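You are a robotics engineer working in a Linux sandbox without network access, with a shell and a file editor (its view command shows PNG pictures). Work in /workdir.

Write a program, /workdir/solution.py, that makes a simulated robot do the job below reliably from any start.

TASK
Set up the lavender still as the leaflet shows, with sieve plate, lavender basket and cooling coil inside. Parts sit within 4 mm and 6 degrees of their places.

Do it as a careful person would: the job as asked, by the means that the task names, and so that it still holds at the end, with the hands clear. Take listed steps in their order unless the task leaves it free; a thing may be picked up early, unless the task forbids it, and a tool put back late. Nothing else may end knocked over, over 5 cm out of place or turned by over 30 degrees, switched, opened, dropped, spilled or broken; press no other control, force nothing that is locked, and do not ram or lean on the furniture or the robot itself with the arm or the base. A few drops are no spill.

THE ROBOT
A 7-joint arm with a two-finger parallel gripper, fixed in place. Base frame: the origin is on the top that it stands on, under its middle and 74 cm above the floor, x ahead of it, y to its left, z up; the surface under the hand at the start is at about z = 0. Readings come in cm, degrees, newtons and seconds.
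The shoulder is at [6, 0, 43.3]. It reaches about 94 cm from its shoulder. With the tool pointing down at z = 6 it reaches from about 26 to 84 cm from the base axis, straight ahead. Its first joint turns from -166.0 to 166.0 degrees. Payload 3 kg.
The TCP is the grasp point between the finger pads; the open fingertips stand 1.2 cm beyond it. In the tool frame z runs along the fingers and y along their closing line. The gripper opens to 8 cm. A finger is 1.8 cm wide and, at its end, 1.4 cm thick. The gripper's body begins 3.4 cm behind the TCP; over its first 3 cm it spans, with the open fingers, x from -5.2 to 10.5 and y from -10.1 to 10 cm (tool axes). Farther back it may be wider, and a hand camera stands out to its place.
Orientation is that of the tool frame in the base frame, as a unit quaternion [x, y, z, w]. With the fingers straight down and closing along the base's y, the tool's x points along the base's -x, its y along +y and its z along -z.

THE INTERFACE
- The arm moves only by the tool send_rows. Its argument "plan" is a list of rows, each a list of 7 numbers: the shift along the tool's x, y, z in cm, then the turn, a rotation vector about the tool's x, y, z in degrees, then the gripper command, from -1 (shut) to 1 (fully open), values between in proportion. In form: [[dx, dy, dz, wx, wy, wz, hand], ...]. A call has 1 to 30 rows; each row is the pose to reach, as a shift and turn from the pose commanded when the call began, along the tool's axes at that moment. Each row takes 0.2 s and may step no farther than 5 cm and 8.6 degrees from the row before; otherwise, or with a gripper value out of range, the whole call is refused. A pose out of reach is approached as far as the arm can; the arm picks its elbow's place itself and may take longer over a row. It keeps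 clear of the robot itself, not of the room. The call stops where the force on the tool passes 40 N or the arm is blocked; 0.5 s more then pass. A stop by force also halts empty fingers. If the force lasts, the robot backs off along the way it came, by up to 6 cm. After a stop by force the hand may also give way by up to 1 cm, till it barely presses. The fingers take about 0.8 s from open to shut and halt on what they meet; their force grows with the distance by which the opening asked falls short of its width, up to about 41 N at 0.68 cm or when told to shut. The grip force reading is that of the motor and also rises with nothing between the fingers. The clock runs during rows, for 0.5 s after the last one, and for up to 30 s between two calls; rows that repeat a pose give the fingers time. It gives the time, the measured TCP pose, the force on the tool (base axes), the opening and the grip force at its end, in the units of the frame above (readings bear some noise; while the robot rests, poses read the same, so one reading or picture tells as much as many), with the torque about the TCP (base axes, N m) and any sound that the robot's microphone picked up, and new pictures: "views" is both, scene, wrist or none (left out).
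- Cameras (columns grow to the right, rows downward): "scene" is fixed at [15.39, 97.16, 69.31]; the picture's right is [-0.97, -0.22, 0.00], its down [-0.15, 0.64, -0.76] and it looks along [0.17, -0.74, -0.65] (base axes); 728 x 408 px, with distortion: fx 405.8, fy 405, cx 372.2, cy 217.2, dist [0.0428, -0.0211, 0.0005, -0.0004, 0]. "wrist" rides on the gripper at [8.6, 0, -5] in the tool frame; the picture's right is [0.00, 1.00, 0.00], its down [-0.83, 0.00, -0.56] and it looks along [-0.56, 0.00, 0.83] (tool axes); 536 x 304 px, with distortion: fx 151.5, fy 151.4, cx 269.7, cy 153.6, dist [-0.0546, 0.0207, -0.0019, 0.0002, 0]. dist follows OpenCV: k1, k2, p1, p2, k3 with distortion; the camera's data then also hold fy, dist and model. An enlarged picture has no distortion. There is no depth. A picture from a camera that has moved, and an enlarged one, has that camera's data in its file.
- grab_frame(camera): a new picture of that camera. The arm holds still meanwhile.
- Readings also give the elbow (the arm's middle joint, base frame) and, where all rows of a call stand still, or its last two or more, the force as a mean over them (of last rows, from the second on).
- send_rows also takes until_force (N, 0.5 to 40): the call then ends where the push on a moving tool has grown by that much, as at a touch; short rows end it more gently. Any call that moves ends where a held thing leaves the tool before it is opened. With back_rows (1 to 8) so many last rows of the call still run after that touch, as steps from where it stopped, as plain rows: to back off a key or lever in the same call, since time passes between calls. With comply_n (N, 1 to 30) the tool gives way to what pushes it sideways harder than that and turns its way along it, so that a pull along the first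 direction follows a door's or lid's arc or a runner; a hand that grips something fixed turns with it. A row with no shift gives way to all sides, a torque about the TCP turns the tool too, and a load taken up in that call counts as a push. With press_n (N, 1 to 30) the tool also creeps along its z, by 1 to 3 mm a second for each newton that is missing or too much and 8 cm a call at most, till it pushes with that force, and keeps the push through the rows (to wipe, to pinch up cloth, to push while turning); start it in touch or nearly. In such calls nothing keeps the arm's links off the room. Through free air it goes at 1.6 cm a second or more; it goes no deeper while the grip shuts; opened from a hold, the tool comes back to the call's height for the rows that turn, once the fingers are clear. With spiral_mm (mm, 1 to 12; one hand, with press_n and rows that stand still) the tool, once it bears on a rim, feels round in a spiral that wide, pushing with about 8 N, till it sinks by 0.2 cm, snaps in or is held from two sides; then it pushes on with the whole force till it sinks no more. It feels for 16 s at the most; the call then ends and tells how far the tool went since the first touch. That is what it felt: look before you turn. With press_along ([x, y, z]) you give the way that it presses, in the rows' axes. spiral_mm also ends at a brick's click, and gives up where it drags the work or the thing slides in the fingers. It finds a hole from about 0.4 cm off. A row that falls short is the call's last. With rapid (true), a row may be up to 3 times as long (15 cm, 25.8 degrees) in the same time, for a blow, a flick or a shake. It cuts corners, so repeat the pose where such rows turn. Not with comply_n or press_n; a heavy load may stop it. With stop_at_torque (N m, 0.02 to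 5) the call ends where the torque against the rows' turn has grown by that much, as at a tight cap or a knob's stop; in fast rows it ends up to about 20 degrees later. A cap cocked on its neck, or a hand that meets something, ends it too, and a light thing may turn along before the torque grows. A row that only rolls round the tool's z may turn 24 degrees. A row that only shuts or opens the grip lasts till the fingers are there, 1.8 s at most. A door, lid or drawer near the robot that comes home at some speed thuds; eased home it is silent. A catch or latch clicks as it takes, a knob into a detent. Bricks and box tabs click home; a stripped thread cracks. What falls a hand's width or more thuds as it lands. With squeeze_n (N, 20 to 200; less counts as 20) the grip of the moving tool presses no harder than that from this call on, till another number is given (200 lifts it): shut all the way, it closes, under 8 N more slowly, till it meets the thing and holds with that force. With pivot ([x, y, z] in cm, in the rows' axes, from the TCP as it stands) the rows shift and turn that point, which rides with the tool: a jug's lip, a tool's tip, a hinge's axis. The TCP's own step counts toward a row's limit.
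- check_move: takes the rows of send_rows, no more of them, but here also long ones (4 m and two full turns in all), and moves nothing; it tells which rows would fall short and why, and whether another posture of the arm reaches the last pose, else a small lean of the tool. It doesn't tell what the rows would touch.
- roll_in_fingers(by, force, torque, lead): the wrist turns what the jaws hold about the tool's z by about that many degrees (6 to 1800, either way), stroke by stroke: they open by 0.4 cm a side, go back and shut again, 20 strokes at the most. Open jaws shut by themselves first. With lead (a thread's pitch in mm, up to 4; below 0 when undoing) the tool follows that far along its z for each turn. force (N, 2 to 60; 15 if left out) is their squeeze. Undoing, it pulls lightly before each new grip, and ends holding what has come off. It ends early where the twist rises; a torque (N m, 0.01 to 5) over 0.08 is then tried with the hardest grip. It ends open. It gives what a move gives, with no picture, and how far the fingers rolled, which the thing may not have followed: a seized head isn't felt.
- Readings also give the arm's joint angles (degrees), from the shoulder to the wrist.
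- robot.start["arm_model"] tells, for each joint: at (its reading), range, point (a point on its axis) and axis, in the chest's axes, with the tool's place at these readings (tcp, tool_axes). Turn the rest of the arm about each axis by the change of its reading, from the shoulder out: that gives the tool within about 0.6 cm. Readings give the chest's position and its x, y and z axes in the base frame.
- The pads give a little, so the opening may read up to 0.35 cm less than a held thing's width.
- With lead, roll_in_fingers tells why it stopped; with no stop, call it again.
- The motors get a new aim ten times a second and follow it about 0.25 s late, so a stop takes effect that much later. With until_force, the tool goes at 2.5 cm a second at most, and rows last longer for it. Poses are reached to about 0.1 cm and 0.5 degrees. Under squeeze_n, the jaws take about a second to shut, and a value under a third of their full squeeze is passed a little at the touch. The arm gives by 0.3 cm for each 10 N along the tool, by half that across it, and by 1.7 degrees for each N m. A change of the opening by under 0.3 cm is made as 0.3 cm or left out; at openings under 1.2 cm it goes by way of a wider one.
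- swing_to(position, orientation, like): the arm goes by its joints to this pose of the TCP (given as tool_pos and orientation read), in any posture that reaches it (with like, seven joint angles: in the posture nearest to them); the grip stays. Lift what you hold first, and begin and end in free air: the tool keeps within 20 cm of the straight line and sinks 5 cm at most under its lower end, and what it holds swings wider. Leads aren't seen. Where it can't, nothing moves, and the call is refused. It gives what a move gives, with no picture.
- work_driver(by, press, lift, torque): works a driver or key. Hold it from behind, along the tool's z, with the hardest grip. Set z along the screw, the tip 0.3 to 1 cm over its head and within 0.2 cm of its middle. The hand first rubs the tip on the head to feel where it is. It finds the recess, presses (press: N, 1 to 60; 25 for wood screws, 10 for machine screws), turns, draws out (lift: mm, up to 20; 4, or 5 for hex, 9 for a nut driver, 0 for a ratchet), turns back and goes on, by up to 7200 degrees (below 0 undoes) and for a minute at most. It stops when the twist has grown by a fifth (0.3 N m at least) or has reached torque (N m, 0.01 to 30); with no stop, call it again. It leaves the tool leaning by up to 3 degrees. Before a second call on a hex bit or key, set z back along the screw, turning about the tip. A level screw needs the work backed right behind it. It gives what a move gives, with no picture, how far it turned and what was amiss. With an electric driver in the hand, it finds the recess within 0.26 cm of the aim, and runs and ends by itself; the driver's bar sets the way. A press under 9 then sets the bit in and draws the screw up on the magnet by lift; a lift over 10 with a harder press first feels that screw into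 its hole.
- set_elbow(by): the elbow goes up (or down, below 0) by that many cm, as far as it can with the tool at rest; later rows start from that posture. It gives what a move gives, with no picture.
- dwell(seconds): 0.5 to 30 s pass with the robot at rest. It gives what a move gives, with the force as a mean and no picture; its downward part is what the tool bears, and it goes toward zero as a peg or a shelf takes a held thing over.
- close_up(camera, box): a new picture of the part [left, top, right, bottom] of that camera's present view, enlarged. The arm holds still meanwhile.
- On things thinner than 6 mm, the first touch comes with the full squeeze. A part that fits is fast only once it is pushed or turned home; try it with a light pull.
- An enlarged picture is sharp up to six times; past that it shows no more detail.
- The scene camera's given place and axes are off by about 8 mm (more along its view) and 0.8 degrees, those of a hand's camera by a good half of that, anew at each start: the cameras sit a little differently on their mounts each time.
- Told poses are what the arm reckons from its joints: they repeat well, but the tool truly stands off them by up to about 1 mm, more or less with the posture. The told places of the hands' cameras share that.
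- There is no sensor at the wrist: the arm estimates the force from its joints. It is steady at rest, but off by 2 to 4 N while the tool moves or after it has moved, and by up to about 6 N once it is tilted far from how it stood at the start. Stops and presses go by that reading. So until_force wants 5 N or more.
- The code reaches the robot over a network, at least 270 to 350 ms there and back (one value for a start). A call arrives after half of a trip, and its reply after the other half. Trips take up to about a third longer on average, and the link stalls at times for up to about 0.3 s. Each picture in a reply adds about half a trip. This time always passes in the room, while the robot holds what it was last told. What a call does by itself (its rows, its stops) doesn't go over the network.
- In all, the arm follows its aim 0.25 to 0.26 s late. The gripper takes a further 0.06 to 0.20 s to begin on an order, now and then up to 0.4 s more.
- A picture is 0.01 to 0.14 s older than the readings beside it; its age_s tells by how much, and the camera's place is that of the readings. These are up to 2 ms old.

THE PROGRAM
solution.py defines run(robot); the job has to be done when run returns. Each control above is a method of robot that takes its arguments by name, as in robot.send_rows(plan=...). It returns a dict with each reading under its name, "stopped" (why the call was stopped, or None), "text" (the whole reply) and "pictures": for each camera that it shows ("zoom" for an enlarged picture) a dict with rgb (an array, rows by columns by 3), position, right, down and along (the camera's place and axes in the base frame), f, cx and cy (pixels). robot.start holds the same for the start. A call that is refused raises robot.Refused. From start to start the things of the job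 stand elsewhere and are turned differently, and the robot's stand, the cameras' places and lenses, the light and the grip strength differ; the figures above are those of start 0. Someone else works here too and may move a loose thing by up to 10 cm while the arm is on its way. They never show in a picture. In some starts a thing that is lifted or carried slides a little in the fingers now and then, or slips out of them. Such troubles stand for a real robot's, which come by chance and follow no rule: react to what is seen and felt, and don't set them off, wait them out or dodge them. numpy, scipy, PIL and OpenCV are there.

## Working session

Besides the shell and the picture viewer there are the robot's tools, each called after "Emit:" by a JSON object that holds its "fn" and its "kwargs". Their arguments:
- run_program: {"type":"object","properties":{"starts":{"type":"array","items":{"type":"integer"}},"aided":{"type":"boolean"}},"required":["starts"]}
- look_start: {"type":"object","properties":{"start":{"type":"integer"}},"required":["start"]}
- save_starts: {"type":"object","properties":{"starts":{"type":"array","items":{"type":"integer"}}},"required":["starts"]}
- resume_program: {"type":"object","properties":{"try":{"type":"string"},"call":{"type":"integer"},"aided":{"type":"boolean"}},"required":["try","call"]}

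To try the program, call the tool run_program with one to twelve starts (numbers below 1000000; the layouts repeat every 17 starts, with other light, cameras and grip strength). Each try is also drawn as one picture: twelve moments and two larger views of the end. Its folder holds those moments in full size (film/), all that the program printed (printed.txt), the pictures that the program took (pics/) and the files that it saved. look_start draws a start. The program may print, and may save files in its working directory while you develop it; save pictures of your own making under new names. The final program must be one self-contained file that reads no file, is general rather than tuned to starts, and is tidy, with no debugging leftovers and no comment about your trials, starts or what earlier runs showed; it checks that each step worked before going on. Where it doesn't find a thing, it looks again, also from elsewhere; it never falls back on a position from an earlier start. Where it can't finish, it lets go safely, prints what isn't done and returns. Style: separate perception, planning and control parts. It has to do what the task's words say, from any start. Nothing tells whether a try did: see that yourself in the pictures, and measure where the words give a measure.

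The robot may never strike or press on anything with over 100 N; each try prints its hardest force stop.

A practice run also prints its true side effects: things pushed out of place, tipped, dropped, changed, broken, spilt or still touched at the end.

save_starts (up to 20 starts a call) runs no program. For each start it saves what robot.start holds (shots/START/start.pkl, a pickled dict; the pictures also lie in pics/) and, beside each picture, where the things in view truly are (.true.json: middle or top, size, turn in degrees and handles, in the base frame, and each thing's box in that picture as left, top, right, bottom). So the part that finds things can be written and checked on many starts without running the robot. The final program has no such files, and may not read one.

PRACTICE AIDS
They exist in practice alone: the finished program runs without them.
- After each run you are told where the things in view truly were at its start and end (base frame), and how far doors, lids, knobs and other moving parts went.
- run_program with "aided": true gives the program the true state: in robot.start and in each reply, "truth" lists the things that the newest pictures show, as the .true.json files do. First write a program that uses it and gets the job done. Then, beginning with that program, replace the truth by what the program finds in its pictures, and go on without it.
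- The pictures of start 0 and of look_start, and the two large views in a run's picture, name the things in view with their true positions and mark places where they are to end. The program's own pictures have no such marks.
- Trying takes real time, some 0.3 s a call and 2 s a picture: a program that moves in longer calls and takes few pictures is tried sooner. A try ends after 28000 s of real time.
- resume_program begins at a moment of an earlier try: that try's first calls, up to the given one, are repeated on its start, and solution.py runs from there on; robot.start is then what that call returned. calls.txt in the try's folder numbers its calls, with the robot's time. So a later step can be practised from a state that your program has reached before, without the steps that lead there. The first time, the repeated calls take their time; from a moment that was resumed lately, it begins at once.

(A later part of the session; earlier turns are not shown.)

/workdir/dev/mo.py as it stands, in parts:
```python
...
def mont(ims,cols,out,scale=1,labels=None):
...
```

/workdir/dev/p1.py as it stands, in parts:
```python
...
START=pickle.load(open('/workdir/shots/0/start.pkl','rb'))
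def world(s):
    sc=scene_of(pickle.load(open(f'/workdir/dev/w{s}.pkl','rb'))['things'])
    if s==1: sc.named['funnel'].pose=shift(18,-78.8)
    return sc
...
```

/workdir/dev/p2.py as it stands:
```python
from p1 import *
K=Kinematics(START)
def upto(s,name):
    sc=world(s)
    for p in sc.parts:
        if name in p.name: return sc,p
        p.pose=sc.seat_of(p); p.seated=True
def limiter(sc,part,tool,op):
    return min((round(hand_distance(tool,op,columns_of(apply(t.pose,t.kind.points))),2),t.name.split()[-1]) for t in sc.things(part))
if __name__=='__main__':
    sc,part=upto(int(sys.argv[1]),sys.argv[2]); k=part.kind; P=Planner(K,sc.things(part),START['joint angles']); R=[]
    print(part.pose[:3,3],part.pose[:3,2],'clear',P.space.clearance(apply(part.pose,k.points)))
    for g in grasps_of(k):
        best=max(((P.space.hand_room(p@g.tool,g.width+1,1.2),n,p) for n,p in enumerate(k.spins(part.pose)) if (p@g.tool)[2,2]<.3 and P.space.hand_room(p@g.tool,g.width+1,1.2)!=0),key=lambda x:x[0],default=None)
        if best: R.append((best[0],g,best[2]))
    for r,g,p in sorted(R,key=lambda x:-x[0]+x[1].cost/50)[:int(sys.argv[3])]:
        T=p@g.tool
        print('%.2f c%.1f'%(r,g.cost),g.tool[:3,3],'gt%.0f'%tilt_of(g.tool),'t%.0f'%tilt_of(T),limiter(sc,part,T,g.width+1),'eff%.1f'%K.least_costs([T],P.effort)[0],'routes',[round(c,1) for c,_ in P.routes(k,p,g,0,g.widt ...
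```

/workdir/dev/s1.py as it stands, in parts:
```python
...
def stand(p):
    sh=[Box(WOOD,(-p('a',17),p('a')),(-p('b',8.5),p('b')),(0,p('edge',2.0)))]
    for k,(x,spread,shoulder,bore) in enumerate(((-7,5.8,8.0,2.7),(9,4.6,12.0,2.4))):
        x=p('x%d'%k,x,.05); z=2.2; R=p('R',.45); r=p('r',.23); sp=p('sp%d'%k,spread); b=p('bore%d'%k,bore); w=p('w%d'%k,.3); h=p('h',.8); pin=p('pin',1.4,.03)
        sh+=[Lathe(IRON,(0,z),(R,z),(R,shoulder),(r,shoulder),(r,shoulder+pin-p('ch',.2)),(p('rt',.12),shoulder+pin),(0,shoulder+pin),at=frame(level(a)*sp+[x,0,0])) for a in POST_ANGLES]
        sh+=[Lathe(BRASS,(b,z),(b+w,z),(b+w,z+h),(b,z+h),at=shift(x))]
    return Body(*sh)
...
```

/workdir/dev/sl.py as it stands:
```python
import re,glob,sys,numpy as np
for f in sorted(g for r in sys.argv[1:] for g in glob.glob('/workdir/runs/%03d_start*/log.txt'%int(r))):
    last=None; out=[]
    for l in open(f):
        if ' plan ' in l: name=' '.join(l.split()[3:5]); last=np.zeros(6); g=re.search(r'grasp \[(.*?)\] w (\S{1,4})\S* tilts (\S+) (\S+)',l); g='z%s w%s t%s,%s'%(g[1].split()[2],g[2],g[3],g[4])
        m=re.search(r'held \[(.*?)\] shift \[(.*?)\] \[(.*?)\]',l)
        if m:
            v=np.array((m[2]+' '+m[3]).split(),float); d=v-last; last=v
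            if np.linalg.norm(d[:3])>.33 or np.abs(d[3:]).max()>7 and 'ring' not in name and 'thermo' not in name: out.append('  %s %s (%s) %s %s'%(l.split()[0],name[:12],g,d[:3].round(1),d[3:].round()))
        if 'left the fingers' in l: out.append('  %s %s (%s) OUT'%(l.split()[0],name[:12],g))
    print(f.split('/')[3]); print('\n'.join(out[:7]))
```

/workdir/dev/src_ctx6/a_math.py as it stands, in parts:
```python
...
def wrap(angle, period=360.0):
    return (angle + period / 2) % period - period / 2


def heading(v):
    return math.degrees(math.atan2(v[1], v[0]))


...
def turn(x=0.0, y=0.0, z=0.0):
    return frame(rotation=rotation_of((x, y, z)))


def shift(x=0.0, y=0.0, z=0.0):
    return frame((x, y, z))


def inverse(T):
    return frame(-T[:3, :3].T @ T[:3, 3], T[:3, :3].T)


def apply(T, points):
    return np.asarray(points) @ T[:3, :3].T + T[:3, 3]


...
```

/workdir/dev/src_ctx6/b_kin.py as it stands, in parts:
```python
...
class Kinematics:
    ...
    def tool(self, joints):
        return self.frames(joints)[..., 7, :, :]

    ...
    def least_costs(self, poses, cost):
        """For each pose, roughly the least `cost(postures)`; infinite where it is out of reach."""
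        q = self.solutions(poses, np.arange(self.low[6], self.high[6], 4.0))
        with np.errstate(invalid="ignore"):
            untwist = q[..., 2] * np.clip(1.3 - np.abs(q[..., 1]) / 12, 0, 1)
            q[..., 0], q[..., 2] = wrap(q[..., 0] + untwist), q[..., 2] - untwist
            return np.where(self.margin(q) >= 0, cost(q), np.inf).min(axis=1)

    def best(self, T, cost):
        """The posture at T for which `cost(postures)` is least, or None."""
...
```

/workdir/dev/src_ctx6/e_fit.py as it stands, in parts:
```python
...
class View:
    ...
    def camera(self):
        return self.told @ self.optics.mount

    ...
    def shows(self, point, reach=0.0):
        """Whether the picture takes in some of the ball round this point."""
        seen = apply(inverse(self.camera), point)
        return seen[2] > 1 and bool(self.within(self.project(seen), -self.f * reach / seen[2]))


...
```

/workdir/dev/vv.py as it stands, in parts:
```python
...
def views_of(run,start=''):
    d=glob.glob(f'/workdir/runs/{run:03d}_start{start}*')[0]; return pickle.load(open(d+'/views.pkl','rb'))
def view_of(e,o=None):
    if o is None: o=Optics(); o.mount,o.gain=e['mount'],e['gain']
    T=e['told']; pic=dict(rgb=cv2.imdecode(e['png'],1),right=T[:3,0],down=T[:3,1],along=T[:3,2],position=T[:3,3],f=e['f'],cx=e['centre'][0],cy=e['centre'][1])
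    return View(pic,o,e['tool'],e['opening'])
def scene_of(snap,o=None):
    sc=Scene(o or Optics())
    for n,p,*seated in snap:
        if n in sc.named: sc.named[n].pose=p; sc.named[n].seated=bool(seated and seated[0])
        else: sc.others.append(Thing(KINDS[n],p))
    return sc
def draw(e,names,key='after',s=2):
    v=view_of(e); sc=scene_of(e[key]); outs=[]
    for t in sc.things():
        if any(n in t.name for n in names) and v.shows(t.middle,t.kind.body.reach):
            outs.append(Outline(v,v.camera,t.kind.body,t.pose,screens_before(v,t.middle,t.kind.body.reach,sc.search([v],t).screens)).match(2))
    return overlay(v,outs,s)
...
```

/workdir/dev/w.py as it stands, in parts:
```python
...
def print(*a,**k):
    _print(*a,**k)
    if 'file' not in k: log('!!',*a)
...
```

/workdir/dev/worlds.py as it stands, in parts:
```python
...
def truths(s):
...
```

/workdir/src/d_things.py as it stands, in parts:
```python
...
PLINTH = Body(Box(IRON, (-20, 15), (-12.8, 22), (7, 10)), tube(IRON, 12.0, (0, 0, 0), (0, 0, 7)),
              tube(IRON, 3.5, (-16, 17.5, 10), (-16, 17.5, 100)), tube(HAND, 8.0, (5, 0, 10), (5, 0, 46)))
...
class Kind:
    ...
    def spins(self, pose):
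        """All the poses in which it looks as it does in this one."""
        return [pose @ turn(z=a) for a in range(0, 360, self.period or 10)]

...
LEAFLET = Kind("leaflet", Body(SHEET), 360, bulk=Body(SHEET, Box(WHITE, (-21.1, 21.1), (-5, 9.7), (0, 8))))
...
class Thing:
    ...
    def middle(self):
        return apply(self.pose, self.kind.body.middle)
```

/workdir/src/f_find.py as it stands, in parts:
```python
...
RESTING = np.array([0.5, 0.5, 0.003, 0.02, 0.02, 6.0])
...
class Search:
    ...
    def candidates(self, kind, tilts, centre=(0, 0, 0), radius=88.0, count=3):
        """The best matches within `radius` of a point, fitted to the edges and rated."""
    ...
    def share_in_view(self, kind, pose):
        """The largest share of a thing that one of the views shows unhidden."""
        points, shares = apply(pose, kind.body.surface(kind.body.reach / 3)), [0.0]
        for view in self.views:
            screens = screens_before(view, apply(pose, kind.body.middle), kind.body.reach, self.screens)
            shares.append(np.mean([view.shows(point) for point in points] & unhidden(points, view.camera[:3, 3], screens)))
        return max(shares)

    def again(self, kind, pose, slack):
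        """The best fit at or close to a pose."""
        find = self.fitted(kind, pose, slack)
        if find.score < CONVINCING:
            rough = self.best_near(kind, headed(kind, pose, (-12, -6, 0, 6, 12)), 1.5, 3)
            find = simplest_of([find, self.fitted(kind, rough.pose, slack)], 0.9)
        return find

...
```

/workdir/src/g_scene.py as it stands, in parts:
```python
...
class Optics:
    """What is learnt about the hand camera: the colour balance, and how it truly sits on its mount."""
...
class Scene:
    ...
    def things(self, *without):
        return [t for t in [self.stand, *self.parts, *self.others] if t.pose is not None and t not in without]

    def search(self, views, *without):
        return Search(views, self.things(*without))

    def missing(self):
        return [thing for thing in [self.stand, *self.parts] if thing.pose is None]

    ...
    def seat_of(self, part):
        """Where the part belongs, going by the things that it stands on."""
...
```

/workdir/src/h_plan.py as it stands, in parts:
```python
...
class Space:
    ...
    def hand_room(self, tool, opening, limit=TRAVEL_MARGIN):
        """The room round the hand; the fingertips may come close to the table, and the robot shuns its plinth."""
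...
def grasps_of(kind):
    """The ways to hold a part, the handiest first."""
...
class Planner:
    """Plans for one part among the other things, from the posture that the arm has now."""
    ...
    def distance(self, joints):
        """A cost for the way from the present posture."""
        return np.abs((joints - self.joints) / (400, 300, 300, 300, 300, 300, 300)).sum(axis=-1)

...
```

Emit:
{"fn": "run_program", "kwargs": {"starts": [3,12,2,6], "aided": true}}

```text
start 3: the program ran to its end; ended at 851 s after 510 calls; force stops 0; side effects: none; picture: runs/023_start3/film.png
truly, at the start (base frame, cm): still stand middle [28.3, 15.7, 6.7], turned -74.0 degrees; spirit burner middle [6.7, 29.9, 2.3], turned -72.0 degrees; large ring middle [21.3, 48.8, 0.5], turned 120.0 degrees; boiler middle [39.0, 42.6, 3.9], turned -109.0 degrees; sieve plate middle [37.6, 55.5, 1.2], turned -162.0 degrees; short column middle [19.5, 61.9, 3.8], turned 73.0 degrees; lavender basket middle [34.3, 67.7, 3.6], turned 2.0 degrees; onion dome middle [0.6, 46.2, 3.5], turned -17.0 degrees; funnel middle [49.2, 7.9, 1.8], turned -97.0 degrees; small ring middle [27.6, -12.5, 0.5], turned -99.0 degrees; tall cooler middle [14.9, -28.2, 5.0], turned 164.0 degrees; cooling coil middle [52.1, -8.4, 2.4], turned 119.0 degrees; swan neck middle [46.4, -16.3, 5.7], turned -77.0 degrees; thermometer middle [55.0, 3.6, 1.4], turned -10.0 degrees; oil phial middle [64.5, 1.0, 4.0], turned -70.0 degrees; oil phial middle [67.5, 7.5, 4.0], turned -104.0 degrees
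truly, at the end (base frame, cm): still stand middle [28.3, 15.7, 6.7], turned -74.0 degrees; large ring middle [26.2, 21.7, 8.5], turned 166.0 degrees; boiler middle [26.4, 22.4, 12.0], turned 78.0 degrees; short column middle [26.4, 22.5, 18.6], turned 49.0 degrees; onion dome middle [26.4, 22.4, 24.8], turned -72.0 degrees; blue flask middle [30.8, 7.0, 4.8], turned -139.0 degrees; small ring middle [31.5, 7.2, 12.5], turned -74.0 degrees; tall cooler middle [30.9, 7.0, 17.1], turned -110.0 degrees; cooling coil middle [30.9, 7.0, 17.5], turned -54.0 degrees; swan neck middle [28.6, 14.7, 28.2], turned -73.0 degrees; thermometer middle [26.3, 22.3, 33.1], turned -73.0 degrees
cooling coil: it had to be pushed to where the hand has room
cooling coil: it is not clearly seen in its seat
The still is set up.

start 12: the program ran to its end; ended at 68 s after 33 calls; force stops 0; side effects: none; picture: runs/023_start12/film.png
truly, at the start (base frame, cm): still stand middle [27.6, 25.3, 6.7], turned -91.0 degrees; spirit burner middle [12.7, 40.3, 2.3], turned 157.0 degrees; large ring middle [19.0, 53.2, 0.5], turned -106.0 degrees; boiler middle [41.0, 53.2, 3.9], turned -46.0 degrees; sieve plate middle [43.4, 41.1, 1.2], turned 173.0 degrees; short column middle [41.3, 65.6, 3.8], turned 93.0 degrees; lavender basket middle [14.0, 68.8, 3.6], turned -129.0 degrees; onion dome middle [30.6, 69.8, 3.5], turned 155.0 degrees; funnel middle [43.9, 18.7, 1.8], turned 5.0 degrees; small ring middle [23.9, 0.2, 0.5], turned -73.0 degrees; tall cooler middle [40.0, -23.9, 5.0], turned 49.0 degrees; cooling coil middle [49.4, -0.3, 2.3], turned 4.0 degrees; swan neck middle [42.0, -7.0, 5.7], turned -90.0 degrees; thermometer middle [54.8, 22.3, 1.4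], turned 128.0 degrees; oil phial middle [66.5, 23.0, 4.0], turned -84.0 degrees; leaflet middle [61.0, 51.8, 13.3], turned -93.0 degrees
truly, at the end (base frame, cm): still stand middle [27.6, 25.3, 6.7], turned -91.0 degrees; spirit burner middle [12.7, 40.3, 2.3], turned 157.0 degrees; large ring middle [19.0, 53.2, 0.5], turned -106.0 degrees; boiler middle [41.0, 53.2, 3.9], turned -46.0 degrees; sieve plate middle [43.4, 41.1, 1.2], turned 173.0 degrees; short column middle [41.3, 65.6, 3.8], turned 93.0 degrees; lavender basket middle [14.0, 68.8, 3.6], turned -129.0 degrees; onion dome middle [30.6, 69.8, 3.5], turned 155.0 degrees; blue flask middle [24.4, -23.1, 2.6], turned 45.0 degrees; funnel middle [43.9, 18.7, 1.8], turned 5.0 degrees; small ring middle [23.9, 0.2, 0.5], turned -73.0 degrees; tall cooler middle [40.0, -23.9, 5.0], turned 49.0 degrees; cooling coil middle [49.4, -0.3, 2.3], turned 4.0 degrees; swan neck middle [42.0, -7.0, 5.7], turned -90.0 degrees; thermometer middle [54.8, 22.3, 1.4], turned 128.0 degrees
Stopped: there is no free way for the arm.
Not in place: spirit burner, large ring, boiler, sieve plate, short column, lavender basket, onion dome, blue flask, funnel, small ring, tall cooler, cooling coil, swan neck, thermometer.

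start 2: the program ran to its end; ended at 835 s after 390 calls; force stops 0; side effects: none; picture: runs/023_start2/film.png
truly, at the start (base frame, cm): still stand middle [26.4, 23.7, 6.7], turned -92.0 degrees; spirit burner middle [2.9, 28.0, 2.3], turned 158.0 degrees; large ring middle [30.8, 52.9, 0.5], turned 106.0 degrees; boiler middle [50.2, 20.5, 3.9], turned -116.0 degrees; sieve plate middle [17.7, 63.4, 1.2], turned -79.0 degrees; short column middle [35.5, 65.7, 3.8], turned -37.0 degrees; lavender basket middle [43.2, 40.6, 3.6], turned 58.0 degrees; onion dome middle [6.1, 63.5, 3.5], turned -104.0 degrees; funnel middle [29.8, -18.2, 1.4], turned 114.0 degrees; small ring middle [19.9, -2.7, 0.5], turned -90.0 degrees; tall cooler middle [33.0, -28.8, 5.0], turned 170.0 degrees; cooling coil middle [44.7, 5.8, 2.3], turned -47.0 degrees; swan neck middle [42.0, -12.0, 5.7], turned -90.0 degrees; parts board middle [38.5, -12.0, 2.9], turned -90.0 degrees; lavender plant middle [63.7, -15.5, 15.9], turned -90.0 degrees; oil phial middle [64.5, 6.0, 4.0], turned -70.0 degrees
truly, at the end (base frame, cm): still stand middle [26.4, 23.7, 6.7], turned -92.0 degrees; large ring middle [26.3, 30.1, 8.5], turned 148.0 degrees; boiler middle [26.7, 30.7, 12.0], turned -88.0 degrees; short column middle [26.7, 30.7, 18.6], turned -49.0 degrees; onion dome middle [26.7, 30.7, 24.8], turned -127.0 degrees; blue flask middle [14.3, -14.6, 2.6], turned -143.0 degrees; funnel middle [29.8, -18.2, 1.4], turned 114.0 degrees; small ring middle [19.9, -2.7, 0.5], turned -90.0 degrees; tall cooler middle [33.0, -28.8, 5.0], turned 170.0 degrees; cooling coil middle [44.7, 5.8, 2.3], turned -47.0 degrees; swan neck middle [42.0, -12.0, 5.7], turned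 -90.0 degrees; thermometer middle [15.2, -22.1, 1.4], turned -63.0 degrees; parts board middle [38.5, -12.0, 2.9], turned -90.0 degrees
blue flask: it is not under the hand
blue flask: it is not under the hand
blue flask: it is not under the hand
blue flask: it is not under the hand
blue flask: it is not under the hand
blue flask: it is not under the hand
blue flask: it is not under the hand
blue flask: it is not under the hand
blue flask: it is not under the hand
blue flask: it is not under the hand
blue flask: it is not under the hand
blue flask: it is not under the hand
blue flask: it is not under the hand
blue flask: it is not under the hand
blue flask: it is not under the hand
blue flask: it is not under the hand
blue flask: it is not under the hand
blue flask: it is not under the hand
blue flask: it is not under the hand
blue flask: it is not under the hand
Stopped: the blue flask could not be seated.
Not in place: blue flask, funnel, small ring, tall cooler, cooling coil, swan neck, thermometer.

start 6: the program ran to its end; ended at 767 s after 499 calls; force stops 1, the hardest at 40 N; side effects: none; picture: runs/023_start6/film.png
truly, at the start (base frame, cm): still stand middle [26.3, 7.7, 6.7], turned -88.0 degrees; spirit burner middle [3.7, 31.7, 2.3], turned -6.0 degrees; large ring middle [22.2, 34.4, 0.5], turned 4.0 degrees; boiler middle [40.6, 33.7, 3.9], turned 167.0 degrees; sieve plate middle [34.2, 44.2, 1.2], turned 6.0 degrees; short column middle [34.6, 60.7, 3.8], turned 77.0 degrees; lavender basket middle [21.1, 47.9, 3.6], turned 75.0 degrees; onion dome middle [20.5, 61.4, 3.5], turned -135.0 degrees; blue flask middle [15.5, -14.5, 2.6], turned -69.0 degrees; funnel middle [49.7, -10.2, 1.8], turned 27.0 degrees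; small ring middle [25.7, -21.4, 0.5], turned -86.0 degrees; tall cooler middle [14.4, -27.9, 5.0], turned -65.0 degrees; cooling coil middle [47.5, 12.4, 2.3], turned -46.0 degrees; swan neck middle [42.1, -26.7, 5.7], turned -89.0 degrees; thermometer middle [48.7, -29.8, 1.4], turned 155.0 degrees; oil phial middle [64.5, -4.0, 4.0], turned -70.0 degrees
truly, at the end (base frame, cm): still stand middle [26.3, 7.7, 6.7], turned -88.0 degrees; large ring middle [25.7, 15.3, 8.5], turned 32.0 degrees; boiler middle [26.0, 14.7, 12.0], turned 109.0 degrees; short column middle [26.0, 14.6, 18.6], turned -12.0 degrees; onion dome middle [26.0, 14.6, 24.8], turned -172.0 degrees; blue flask middle [22.1, -44.9, 2.6], turned -47.0 degrees; funnel middle [49.7, -10.2, 1.8], turned 27.0 degrees; small ring middle [25.7, -21.4, 0.5], turned -86.0 degrees; tall cooler middle [14.4, -27.9, 5.0], turned -65.0 degrees; cooling coil middle [47.5, 12.4, 2.3], turned -46.0 degrees; swan neck middle [42.1, -26.7, 5.7], turned -89.0 degrees; thermometer middle [48.7, -29.8, 1.4], turned 155.0 degrees; parts board middle [38.6, -26.7, 2.9], turned -89.0 degrees; lavender plant middle [63.1, -44.8, 15.9], turned -90.0 degrees
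blue flask: it has left the fingers
blue flask: a swing was refused: it found no way there; nothing moved
blue flask: a swing was refused: it found no way there; nothing moved
Stopped: the blue flask could not be seated.
Not in place: blue flask, funnel, small ring, tall cooler, cooling coil, swan neck, thermometer.
```

```bash
cd /workdir
echo 12; cut -c1-200 runs/023_start12/log.txt | head; tail -4 runs/023_start12/calls.txt | cut -c1-200; echo 2; sed -n '/===== blue/,$p' runs/023_start2/log.txt | cut -c1-170 | head -9; echo 6; sed -n '/===== blue/,$p' runs/023_start6/log.txt | grep -v -E 'support|refit' | cut -c1-180 | head -48
```

```text
12
  33  129s !! Stopped: there is no free way for the arm.
  33  129s !! Not in place: spirit burner, large ring, boiler, sieve plate, short column, lavender basket, onion dome, blue flask, funnel, small ring, tall cooler, cooling coil, swan neck, thermometer
30 35.4 s close_up
31 66.7 s swing_to
32 67.0 s close_up
33 67.5 s close_up
2
 246  409s ===== blue flask
 246  419s  plan blue flask c3.5(1.6 0.8) grasp [0.   0.   4.77] w 2.3 tilts 30 30 open 4.3 3.5 depth 0.0 0.0 10s
 252  427s     refit blue flask s0.64 err[-0.02 -0.12  0.  ] tilt 0.0/0
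 255  431s     refit blue flask s0.00 err[-0.02 -0.12  0.  ] tilt 0.0/0
 255  431s !! blue flask: it is not under the hand
 256  442s  plan blue flask c2.6(1.2 0.3) grasp [0.   0.   4.77] w 2.3 tilts 30 30 open 4.3 3.5 depth 0.0 0.0 9s
 259  448s     refit blue flask s0.62 err[-0.01 -0.13  0.  ] tilt 0.0/0
 262  452s     refit blue flask s0.00 err[-0.01 -0.13  0.  ] tilt 0.0/0
 262  452s !! blue flask: it is not under the hand
6
 255  397s ===== blue flask
 255  405s  plan blue flask c3.2(1.5 0.7) grasp [0.   0.   4.77] w 2.3 tilts 30 30 open 4.3 3.5 depth 0.0 0.0 9s
 271  427s   held [29, 62, 62, 63] shift [ 0.01  0.13 -0.01] [-0.  0. -0.] err[-0.17  0.08  0.06] tilt 0.4/0 toseat [ -8.5  -17.46   3.56] 0.4 w2.26 F [-2.9 -0.9 -0.3]
 271  427s  PARK blue flask c0.4 [ 21.92 -44.94   0.  ] tilt 30 [-63.  42.  -7. 114.   6.  54.  -4.]
 274  432s   held [48, 58, 58, 58] shift [ 0.    0.08 -0.05] [ 0. -0.  0.] err[-0.2   0.03  0.04] tilt 0.1/0  w2.26 F [-1.2 -0.5 -0.9]
 279  437s   held [54, 63, 63, 63] shift [ 0.04  0.1  -0.04] [ 0. -0.  0.] err[-0.21  0.03  0.11] tilt 0.4/1  w2.26 F [-1.5 -1.4  0. ]
 281  439s   held [49, 61, 61, 60] shift [-0.01  0.06 -0.04] [ 0. -0.  0.] err[-0.14  0.05  0.07] tilt 0.1/0  w2.26 F [-1.2 -0.9 -0.3]
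 282  441s   stop send_rows stopped in row 5: touch; t [-1.2, 0.2, 1.1] [22.05, -44.98, 4.87]
 283  441s   held [59, 62, 61, 61] shift [-0.01  0.06 -0.04] [ 0. -0.  0.] err[-0.11  0.03  0.07] tilt 0.1/0 toseat [ -4.53 -43.71  -2.14] 0.1 w2.26 F [-1.2  0.2  1.1]
 286  452s  plan blue flask c20.6(0.6 14.1) grasp [0.   0.   5.39] w 2.3 tilts 15 15 open 4.3 3.5 depth 0.0 0.7 8s
 299  467s   held [34, 46, 46, 46] shift [ 0.1   0.07 -0.11] [ 0.  0. -0.] err[-0.08 -0.1  -0.03] tilt 0.1/1 toseat [ -4.5  -43.84   0.27] 0.1 w2.15 F [ 1.  -0.8 -0.8]
 299  468s  insert blue flask c14.3 [26.53 -1.26  2.2 ] tilt 15 [  59.  -62.  -80.  171.  -66.   76. -146.]
 300  469s   stop swing_to the held thing left the tool; the commanded pose is now the  [-1.4, -0.6, 1.0] [24.78, -44.48, 10.81]
 301  470s !! blue flask: it has left the fingers
 301  470s  FIND blue flask
 309  478s   EXAMINE blue flask True 3 views best 61 [ 24.   -44.85   2.69] err[-0.1  -0.05  0.09] tilt 0.1/0 1s
 309  484s  plan blue flask c20.0(0.4 13.7) grasp [0.   0.   5.39] w 2.3 tilts 15 15 open 4.3 3.5 depth 0.0 0.7 6s
 322  497s   held [48, 54, 53, 53] shift [ 0. -0.  0.] [ 0.  0. -0.] err[-0.11 -0.06  0.08] tilt 0.3/1 toseat [ -2.54 -43.6    0.38] 0.3 w2.20 F [-0.7 -0.8 -1.2]
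 322  497s  insert blue flask c13.8 [26.53 -1.26  2.2 ] tilt 15 [  59.  -62.  -80.  171.  -66.   76. -146.]
 325  502s REFUSED swing_to it found no way there; nothing moved
 327  504s REFUSED swing_to it found no way there; nothing moved
 329  505s REFUSED swing_to it found no way there; nothing moved
 329  505s !! blue flask: a swing was refused: it found no way there; nothing moved
 330  506s   held [35, 45, 45, 48] shift [ 0.07  0.12 -0.05] [-0.  0.  0.] err[-0.07 -0.03 -0.04] tilt 3.7/3 toseat [ 4.21 -5.84 17.08] 3.7 w2.20 F [-1.8 -1.9 -1. ]
 330  506s  insert blue flask c12.9 [26.53 -1.26  2.2 ] tilt 15 [  56.  -66.  -85.  171.  -69.   77. -130.]
 331  506s REFUSED swing_to it found no way there; nothing moved
 332  507s REFUSED swing_to it found no way there; nothing moved
 334  508s REFUSED swing_to it found no way there; nothing moved
 334  508s !! blue flask: a swing was refused: it found no way there; nothing moved
 335  509s   held [38, 50, 50, 46] shift [0.08 0.06 0.01] [-0.  0.  0.] err[-0.03 -0.01 -0.04] tilt 3.1/2 toseat [ 3.76 -4.71 16.38] 3.1 w2.20 F [ 0.1 -0.4  0. ]
 335  509s  PARK blue flask c1.4 [ 21.92 -44.94   0.  ] tilt 15 [ -71.   35.   -0.  127.    5.   32. -175.]
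 339  516s   held [39, 46, 45, 47] shift [ 0.12 -0.05 -0.04] [-0.  0.  0.] err[-0.13  0.09 -0.04] tilt 0.2/1  w2.20 F [-1.5  0.2 -0.9]
 344  520s   held [50, 49, 49, 50] shift [ 0.12 -0.05 -0.04] [-0.  0.  0.] err[-0.1   0.11  0.04] tilt 0.6/1  w2.20 F [-2.  -0.1 -1. ]
 345  522s   stop send_rows stopped in row 5: touch; t [0.0, -0.3, 1.0] [22.03, -45.13, 5.39]
 346  523s   held [53, 53, 51, 52] shift [ 0.12 -0.05 -0.04] [-0.  0.  0.] err[-0.14  0.09 -0.  ] tilt 0.1/0 toseat [ -4.57 -43.74  -2.21] 0.1 w2.20 F [ 0.  -0.3  1. ]
 349  532s  plan blue flask c0.3(0.2 0.1) grasp [0.   0.   4.35] w 2.3 tilts 0 0 open 4.3 3.5 depth 0.0 0.0 6s
 363  545s   held [28, 53, 52, 52] shift [ 0.04 -0.08 -0.21] [ 0. -0. -0.] err[-0.09 -0.04  0.09] tilt 0.6/1 toseat [ -4.72 -43.77   0.09] 0.6 w2.26 F [-0.7  0.  -1.9]
 363  545s  PARK blue flask c0.1 [ 15.45 -47.55   0.  ] tilt 0 [ -79.   36.   -0.  135.    0.    9. -169.]
 365  547s   held [35, 55, 56, 56] shift [-0.01 -0.1  -0.25] [ 0. -0.  0.] err[-0.12 -0.05  0.06] tilt 0.2/0  w2.26 F [-1.1 -1.2  0.5]
 369  550s   held [55, 57, 57, 57] shift [-0.01 -0.1  -0.25] [ 0. -0.  0.] err[-0.12 -0.09  0.09] tilt 0.1/0  w2.26 F [-0.6 -0.9  0.8]
 370  552s   stop send_rows stopped in row 5: touch; t [0.3, -0.9, 1.8] [15.53, -47.55, 4.63]
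 371  553s   held [59, 60, 60, 60] shift [-0.01 -0.1  -0.25] [ 0. -0.  0.] err[-0.18 -0.08  0.03] tilt 0.3/0 toseat [-11.1  -46.32  -2.17] 0.2 w2.26 F [ 0.3 -0.9  1.8]
 374  562s  plan blue flask c0.1(0.0 0.1) grasp [0.   0.   4.35] w 2.3 tilts 0 0 open 4.3 3.5 depth 0.0 0.0 7s
 388  576s   held [28, 55, 55, 54] shift [ 0.08 -0.09 -0.26] [ 0.  0. -0.] err[-0.12 -0.03  0.06] tilt 0.1/0 toseat [-11.14 -46.27   0.15] 0.1 w2.30 F [-2.  -0.6 -0.4]
 388  576s  PARK blue flask c0.1 [  8.68 -49.24   0.  ] tilt 0 [ -88.   36.    0.  133.   -1.   10. -166.]
 390  578s   held [50, 57, 58, 57] shift [ 0.05 -0.08 -0.3 ] [ 0.  0. -0.] err[-0.13  0.    0.04] tilt 0.1/0  w2.30 F [-0.5  0.1 -1.2]
 394  582s   held [51, 59, 59, 59] shift [ 0.06 -0.08 -0.25] [ 0.  0. -0.] err[-0.09 -0.07  0.07] tilt 0.4/0  w2.30 F [ 0.9 -1.1 -0.8]
 395  584s   stop send_rows stopped in row 5: touch; t [0.9, -1.1, -0.5] [8.77, -49.32, 4.64]
```

```bash
cd /workdir/dev && export OMP_NUM_THREADS=1; cat > t.py <<'E'
from p1 import *
V=views_of(23,12); sc=scene_of(V[-1]['after']); print([t.name for t in sc.missing()]); print([(t.name,t.middle.round().tolist(),round(heading(t.pose[:3,0]))) for t in sc.others]); print(V[-1]['tool'][:3,3],V[-1]['joints'])
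print([(t['name'],t['centre'],t['yaw']) for t in truths(12) if t['name'] in('leaflet','lavender plant')])
W={e['n']:e for e in views_of(23,2)}
mont([draw(W[255],['flask']),draw(W[252],['flask'])],2,'/workdir/v/a.png',.55,['255','252'])
v=view_of(W[255]); s2=scene_of(W[255]['before']); f=s2.named['blue flask']; print(v.camera[:3,3],v.shows(f.middle,1),s2.search([v],f).share_in_view(f.kind,f.pose),PLINTH.distance(v.camera[None,:3,3]))
E
python3 t.py
```

```text
['large ring', 'lavender basket', 'blue flask']
[('parts board', [38.0, -7.0, 3.0], -90), ('leaflet', [40.0, -98.0, 13.0], 90), ('wall', [29.0, -58.0, 35.0], 90), ('oil phial', [66.0, 23.0, 4.0], 0), ('oil phial', [64.0, 11.0, 4.0], 0), ('lavender plant', [62.0, -31.0, 5.0], 0), ('lavender plant', [63.0, -11.0, 5.0], 0)]
[  2.1  -44.86  42.  ] [-93.8  -5.2  -1.1 123.7  -0.2  79.4   0. ]
[('lavender plant', [63.7, -10.5, 15.9], -90.0), ('lavender plant', [63.1, -29.9, 15.9], -90.0), ('leaflet', [61.0, 51.8, 13.3], -93.0)]
[ 12.87 -10.24  15.67] True 0.16260162601626016 [4.92]
```

View /workdir/v/a.png

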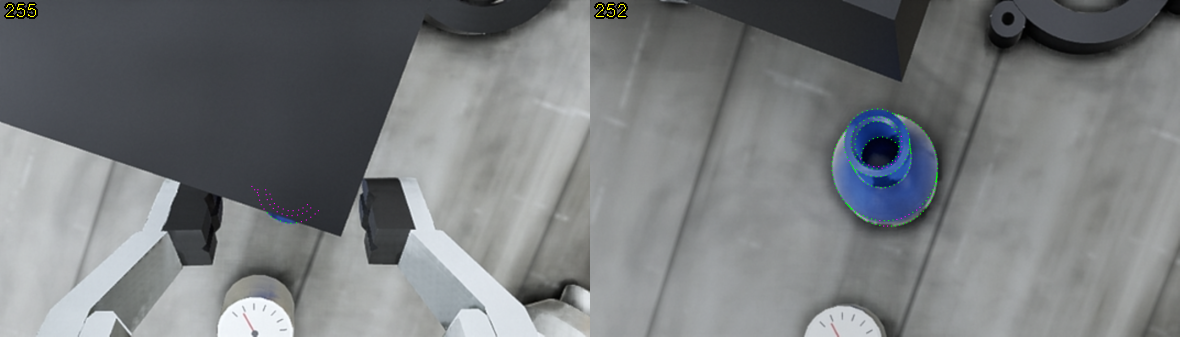

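```bash
cd /workdir/dev && export OMP_NUM_THREADS=1; cat > t.py <<'E'
from p1 import *
E=views_of(23,12); sc=scene_of(E[-1]['after']); sc.others=sc.others[:1]
for p in sc.parts:
    if p.name!='swan neck': p.pose=None
o=Optics(); o.mount,o.gain=E[-1]['mount'],E[-1]['gain']; V=[view_of(e,o) for e in E[:17]]
F=sc.search(V).candidates(LEAFLET,(0,),radius=100,count=6)
for f in F: print('%.2f'%f.score,f.pose[:3,3],round(heading(f.pose[:3,0])))
print('%.2f'%sc.search(V).again(LEAFLET,shift(61,51.8)@turn(z=-93),RESTING*3).score)
for s in range(17):
    l=[t for t in truths(s) if t['name']=='leaflet'][0]; T=shift(*l['centre'][:2])@turn(z=l['yaw']); w=world(s); print(s,apply(inverse(T),[0,0,0])[:2].round(),apply(inverse(T),w.stand.middle)[:2].round(),round(wrap(heading(w.stand.pose[:3,0])-l['yaw'])),end=' | ')
ims=[v.rgb[:,:,::-1] for v in V if v.shows(np.array([40,-98,13.]),5)][:1]+[v.rgb[:,:,::-1] for v in V if v.shows(np.array([61,52,13.]),5)][:2]
mont(ims,3,'/workdir/v/a.png',.75,'abc')
E
python3 t.py; cat > t2.py <<'E'
from p2 import *
print(K.low,K.high)
for s in (6,13):
    sc,part=upto(s,'flask'); k=part.kind; P=Planner(K,sc.things(part),START['joint angles']); g0=sc.seat_of(part); R=[]
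    for g in grasps_of(k):
        if g.cost>6: continue
        for p in k.spins(g0):
            T=p@g.tool; r=P.space.hand_room(T,g.width+.7)
            if r>.1: R.append((round(heading(-T[:3,0])),round(math.degrees(math.asin(g.tool[0,2]))),round(r,2),g.tool[2,3],T))
    seen=set()
    for h,t,r,z,T in sorted(R,key=lambda x:(x[0],x[1],-x[2])):
        if (h,t) in seen: continue
        seen.add((h,t)); q=K.best(T,K.strain); print(s,'cam',h,'t',t,'room',r,'z%.1f'%z,K.least_costs([shift(z=u)@T for u in (0,2,4,6,9)],K.strain).round(1),None if q is None else q.round())
E
python3 t2.py
```

```text
0.38 [ 38.25 -98.46  -0.1 ] 90
0.37 [65.24 51.08 -0.1 ] 32
0.34 [52.07 59.9  -0.1 ] 85
0.32 [74.07 54.14 -0.1 ] -146
0.17 [53.11 25.44 -0.1 ] 85
0.16 [ 81.65 -30.94  -0.1 ] 6
0.80
0 [ 45. -59.] [ 36. -31.] 1 | 1 [  3. -61.] [ 34. -36.] -4 | 2 [ 59. -58.] [ 34. -33.] 1 | [-164.  -99. -164.    6. -164.  -33. -209.] [164.  99. 164. 174. 164. 179. 119.]
6 cam -178 t 8 room 0.49 z5.4 [0.9 1.1 1.8 2.4 4.3] [ -30.   28.    5.  161. -106.    6. -100.]
6 cam -178 t 15 room 0.22 z5.4 [0.9 2.2 3.6 4.9 7.6] [ -35.   26.   12.  165.  -76.   12. -129.]
6 cam -168 t 15 room 0.22 z5.4 [0.9 2.1 3.4 4.6 7.3] [ -30.   25.    9.  165.  -77.   12. -135.]
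6 cam -58 t 8 room 0.49 z5.4 [1.7 1.7 1.8 2.1 2.3] [ -31.   26.   14.  162. -139.   18. -181.]
6 cam -58 t 15 room 0.22 z5.4 [1.7 1.9 2.4 3.2 4.3] [ -12.   24.    4.  163. -141.   21. -168.]
6 cam -48 t 15 room 0.2 z5.4 [2.3 2.6 3.  3.5 5.2] [ -24.   24.   13.  164. -144.   25. -179.]
6 cam 52 t 15 room 0.2 z5.4 [1.8 2.  2.6 3.3 4.3] [  10.   24.   -8.  164.  140.   22. -190.]
6 cam 62 t 8 room 0.65 z5.1 [1.6 1.6 1.7 2.1 2. ] [  21.   27.  -12.  161.  137.   17. -189.]
6 cam 62 t 15 room 0.22 z5.4 [1.7 2.  2.4 2.6 3. ] [  15.   24.  -11.  164.  132.   23. -190.]
6 cam 72 t 15 room 0.2 z5.4 [1.8 2.  2.  2.1 2.1] [  22.   25.  -16.  164.  125.   25. -191.]
6 cam 172 t 15 room 0.22 z5.4 [0.9 2.3 3.6 5.  7.7] [ -41.   27.   15.  165.  -75.   12. -122.]
13 cam -106 t 8 room 0.49 z5.4 [1.6 1.5 1.4 1.6 1.5] [ -78.   26.   12.  158. -135.   15. -187.]
13 cam -106 t 15 room 0.22 z5.4 [1.6 1.5 1.6 2.  2.7] [ -67.   24.    8.  160. -136.   20. -178.]
13 cam -96 t 15 room 0.2 z5.4 [1.8 1.7 1.7 2.  3.1] [ -78.   25.   16.  161. -140.   23. -188.]
13 cam 4 t 15 room 0.2 z5.4 [1.5 1.4 1.5 2.1 2.4] [ -40.   24.   -7.  160.  133.   20. -184.]
13 cam 14 t 8 room 0.16 z5.4 [1.4 1.3 1.2 1.4 1.4] [ -31.   26.  -10.  158.  129.   14. -183.]
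13 cam 124 t 15 room 0.22 z5.4 [0.5 1.2 2.5 4.2 6.7] [ -83.   26.   13.  164.  -58.   11. -136.]
13 cam 134 t 8 room 0.49 z5.4 [0.7 1.  2.3 3.1 5.3] [ -63.   27.   -8.  160.  -89.   -0. -116.]
13 cam 134 t 15 room 0.22 z5.4 [0.4 1.1 2.4 4.1 6.3] [ -78.   25.   10.  163.  -59.   11. -143.]
13 cam 144 t 15 room 0.22 z5.4 [0.4 1.  2.3 3.9 6.2] [ -72.   24.    6.  163.  -62.   12. -148.]Traceback (most recent call last):
  File "/workdir/dev/t.py", line 10, in <module>
    l=[t for t in truths(s) if t['name']=='leaflet'][0]; T=shift(*l['centre'][:2])@turn(z=l['yaw']); w=world(s); print(s,apply(inverse(T),[0,0,0])[:2].round(),apply(inverse(T),w.stand.middle)[:2].round(),round(wrap(heading(w.stand.pose[:3,0])-l['yaw'])),end=' | ')
      ~~~~~~~~~~~~~~~~~~~~~~~~~~~~~~~~~~~~~~~~~~~~~~^^^
IndexError: list index out of range
```

View /workdir/v/a.png

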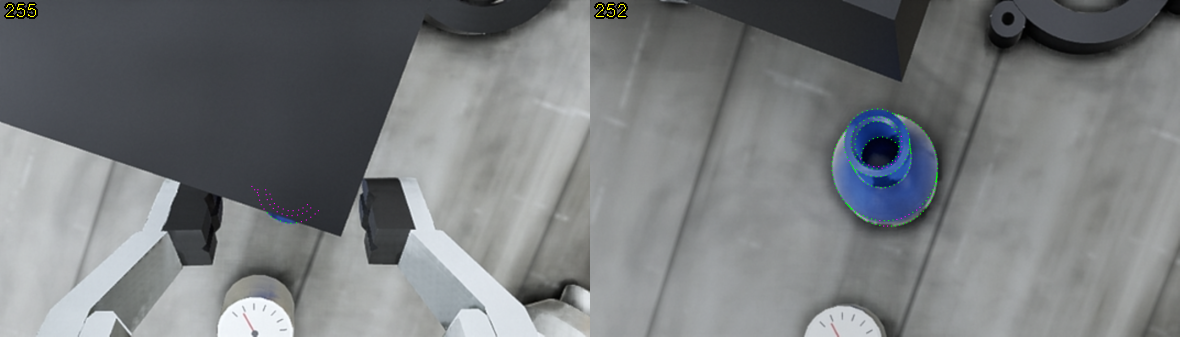

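```bash
cd /workdir && grep -h -E ' (insert|PARK) ' runs/02[0-3]*/log.txt | python3 -c "
import sys,re,numpy as np
Q=np.array([np.array(re.findall(r'\[(.*?)\]',l)[-1].split(),float) for l in sys.stdin]); print(len(Q)); print(np.sort(Q[:,3])[-14:]); print(Q.min(0),Q.max(0))"; for f in runs/0{19,20,21,22,23}*/log.txt; do grep -B1 -m1 REFUSED $f | head -1 | cut -c1-150 | sed "s|^|$(echo $f | cut -d/ -f2) |"; done; grep -c REFUSED runs/02[1-3]*/log.txt | tr '\n' ' '; sed -n '/===== cooling/,/===== swan/p' runs/023_start3/log.txt | grep -v support | cut -c1-190 | head -30; python3 dev/sl.py 23
```

```text
162
[167. 168. 168. 168. 168. 168. 169. 169. 169. 171. 171. 171. 171. 171.]
[ -91.  -70.  -85.   94. -146.  -16. -194.] [ 77.  44.  32. 171. 146. 128. 103.]
019_start4  289  332s  insert blue flask c6.3 [32.27 -4.02  2.24] tilt 8 [   1.    9.    5.  156.  146.  -12. -100.]
020_start4  382  497s  insert funnel c6.1 [32.39 -4.07  5.97] tilt 8 [  4.  10.   5. 158. 132. -10. -82.]
021_start0  371  480s  insert funnel c3.5 [27.92 -1.14  6.01] tilt 8 [ -33.    9.    5.  165. -131.  -10.   43.]
021_start4  360  450s  insert small ring c3.8 [32.22 -4.06 12.03] tilt 8 [ -7.   6.  13. 159. 145. -16. -70.]
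021_start7  302  391s  insert blue flask c4.3 [ 22.49 -21.05   2.19] tilt 15 [ -55.  -10.    4.  166.   -1.   38. -185.]
022_start2  265  367s  plan blue flask c17.7(9.3 6.5) grasp [0.   0.   5.92] w 2.3 tilts 15 15 open 4.3 3.5 depth 0.0 0.7 4s
022_start5  267  329s  insert blue flask c4.3 [ 27.65 -15.3    2.2 ] tilt 15 [ -41.  -11.    6.  166.    4.   39. -178.]
023_start6   59  151s  insert spirit burner c5.9 [25.98 14.73  2.2 ] tilt 0 [  29.   17.  -12.  162. -105.   -4.  -59.]
runs/021_start0/log.txt:2 runs/021_start10/log.txt:0 runs/021_start4/log.txt:1 runs/021_start7/log.txt:1 runs/022_start1/log.txt:0 runs/022_start2/log.txt:4 runs/022_start5/log.txt:2 runs/022_start6/log.txt:0 runs/023_start12/log.txt:0 runs/023_start2/log.txt:0 runs/023_start3/log.txt:0 runs/023_start6/log.txt:7  373  563s ===== cooling coil
 373  567s  NOPLAN 4s
 383  579s   EXAMINE cooling coil True 3 views best 60 [52.03 -8.38  2.37] err[-0.07  0.02 -0.03] tilt 89.8/89 1s
 383  581s  NUDGE (array([58.4 , -9.54,  4.48]), array([-1.09,  4.06,  0.  ]), 25.99999999999999) 2s
 391  592s !! cooling coil: it had to be pushed to where the hand has room
 393  596s  FIND cooling coil
 402  604s   EXAMINE cooling coil True 3 views best 57 [51.35 -7.28  2.3 ] err[-0.15  0.02 -0.1 ] tilt 89.4/89 1s
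 402  605s  plan cooling coil c7.1(1.9 1.8) grasp [ 0.    0.   13.43] w 2.15 tilts 14 75 open 4.15 3.3499999999999996 depth 0.0 11.6 1s
 406  609s     refit cooling coil s0.53 err[-0.2  0.1 -0.1] tilt 90.1/89
 410  613s     refit cooling coil s0.52 err[-0.2   0.06  0.01] tilt 90.4/89
 417  626s   held [22, 38, 40, 41] shift [ 0.05 -0.12  0.05] [ 0.  0. -0.] err[-0.1   0.07 -0.01] tilt 90.5/89 toseat [ 17.48 -17.08   9.25] 90.5 w2.13 F [-0.4 -0.3 -2.9]
 417  626s  insert cooling coil c1.8 [30.79  7.08 10.49] tilt 75 [  22.    5.   -1.  132.   -6.  118. -184.]
 421  634s   held [21, 34, 38, 36, 21] shift [0.03 0.11 0.03] [-0.   0.4  0. ] err[-0.02  0.07  0.11] tilt 0.6/1 toseat [-0.12  0.04 14.12] 0.6 w2.13 F [-1.9  0.5 -1.3]
 427  639s   held [33, 33, 34, 32, 0] shift [0.03 0.11 0.03] [-0.   0.4  0. ] err[-0.09  0.01  0.06] tilt 0.2/1 toseat [ 0.02  0.06 12.27] 0.2 w2.13 F [-2.8  3.1  0.7]
 430  645s   held [34, 34, 32, 32, 45] shift [0.03 0.11 0.03] [-0.   0.4  0. ] err[-0.14  0.07  0.13] tilt 0.2/1 toseat [-0.07  0.02  1.24] 0.2 w2.13 F [-0.1  2.6  0.5]
 431  652s   stop send_rows stopped in row 7: touch; t [-2.5, 1.8, 2.7] [30.87, 6.98, 24.0]
 432  654s   held [0, 0, 0, 0] shift [0.03 0.11 0.03] [-0.   0.4  0. ] err[-0.15  0.08  0.11] tilt 0.3/1 toseat [-0.03 -0.05  0.12] 0.3 w2.13 F [-2.5  1.8  2.7]
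 435  668s   NOT SITS [0, 0, 0] err[-0.15  0.08  0.11] tilt 0.3/1 rel [-0.03 -0.05  0.12]
 435  668s !! cooling coil: it is not clearly seen in its seat
 435  668s  FIND cooling coil
 445  677s   sits [77, 81] err[-0.1  -0.02 -0.01] tilt 0.0/1 rel [-0.02 -0.11  0.  ]
 445  677s   EXAMINE cooling coil True 3 views best 81 [30.9   6.98 17.49] err[-0.1  -0.02 -0.01] tilt 0.0/1 0s
 445  677s ===== swan neck
023_start12

023_start2
  208 lavender bas (z6.75 w1.2 t0,0) [ 0.4 -0.  -0.2] [-0.  0. -0.]
023_start3
  213 lavender bas (z6.79 w1.2 t15,15) [ 0.2  0.  -0.2] [-0.  0. -0.]
023_start6
  301 blue flask (z5.39 w2.3 t15,15) OUT
```

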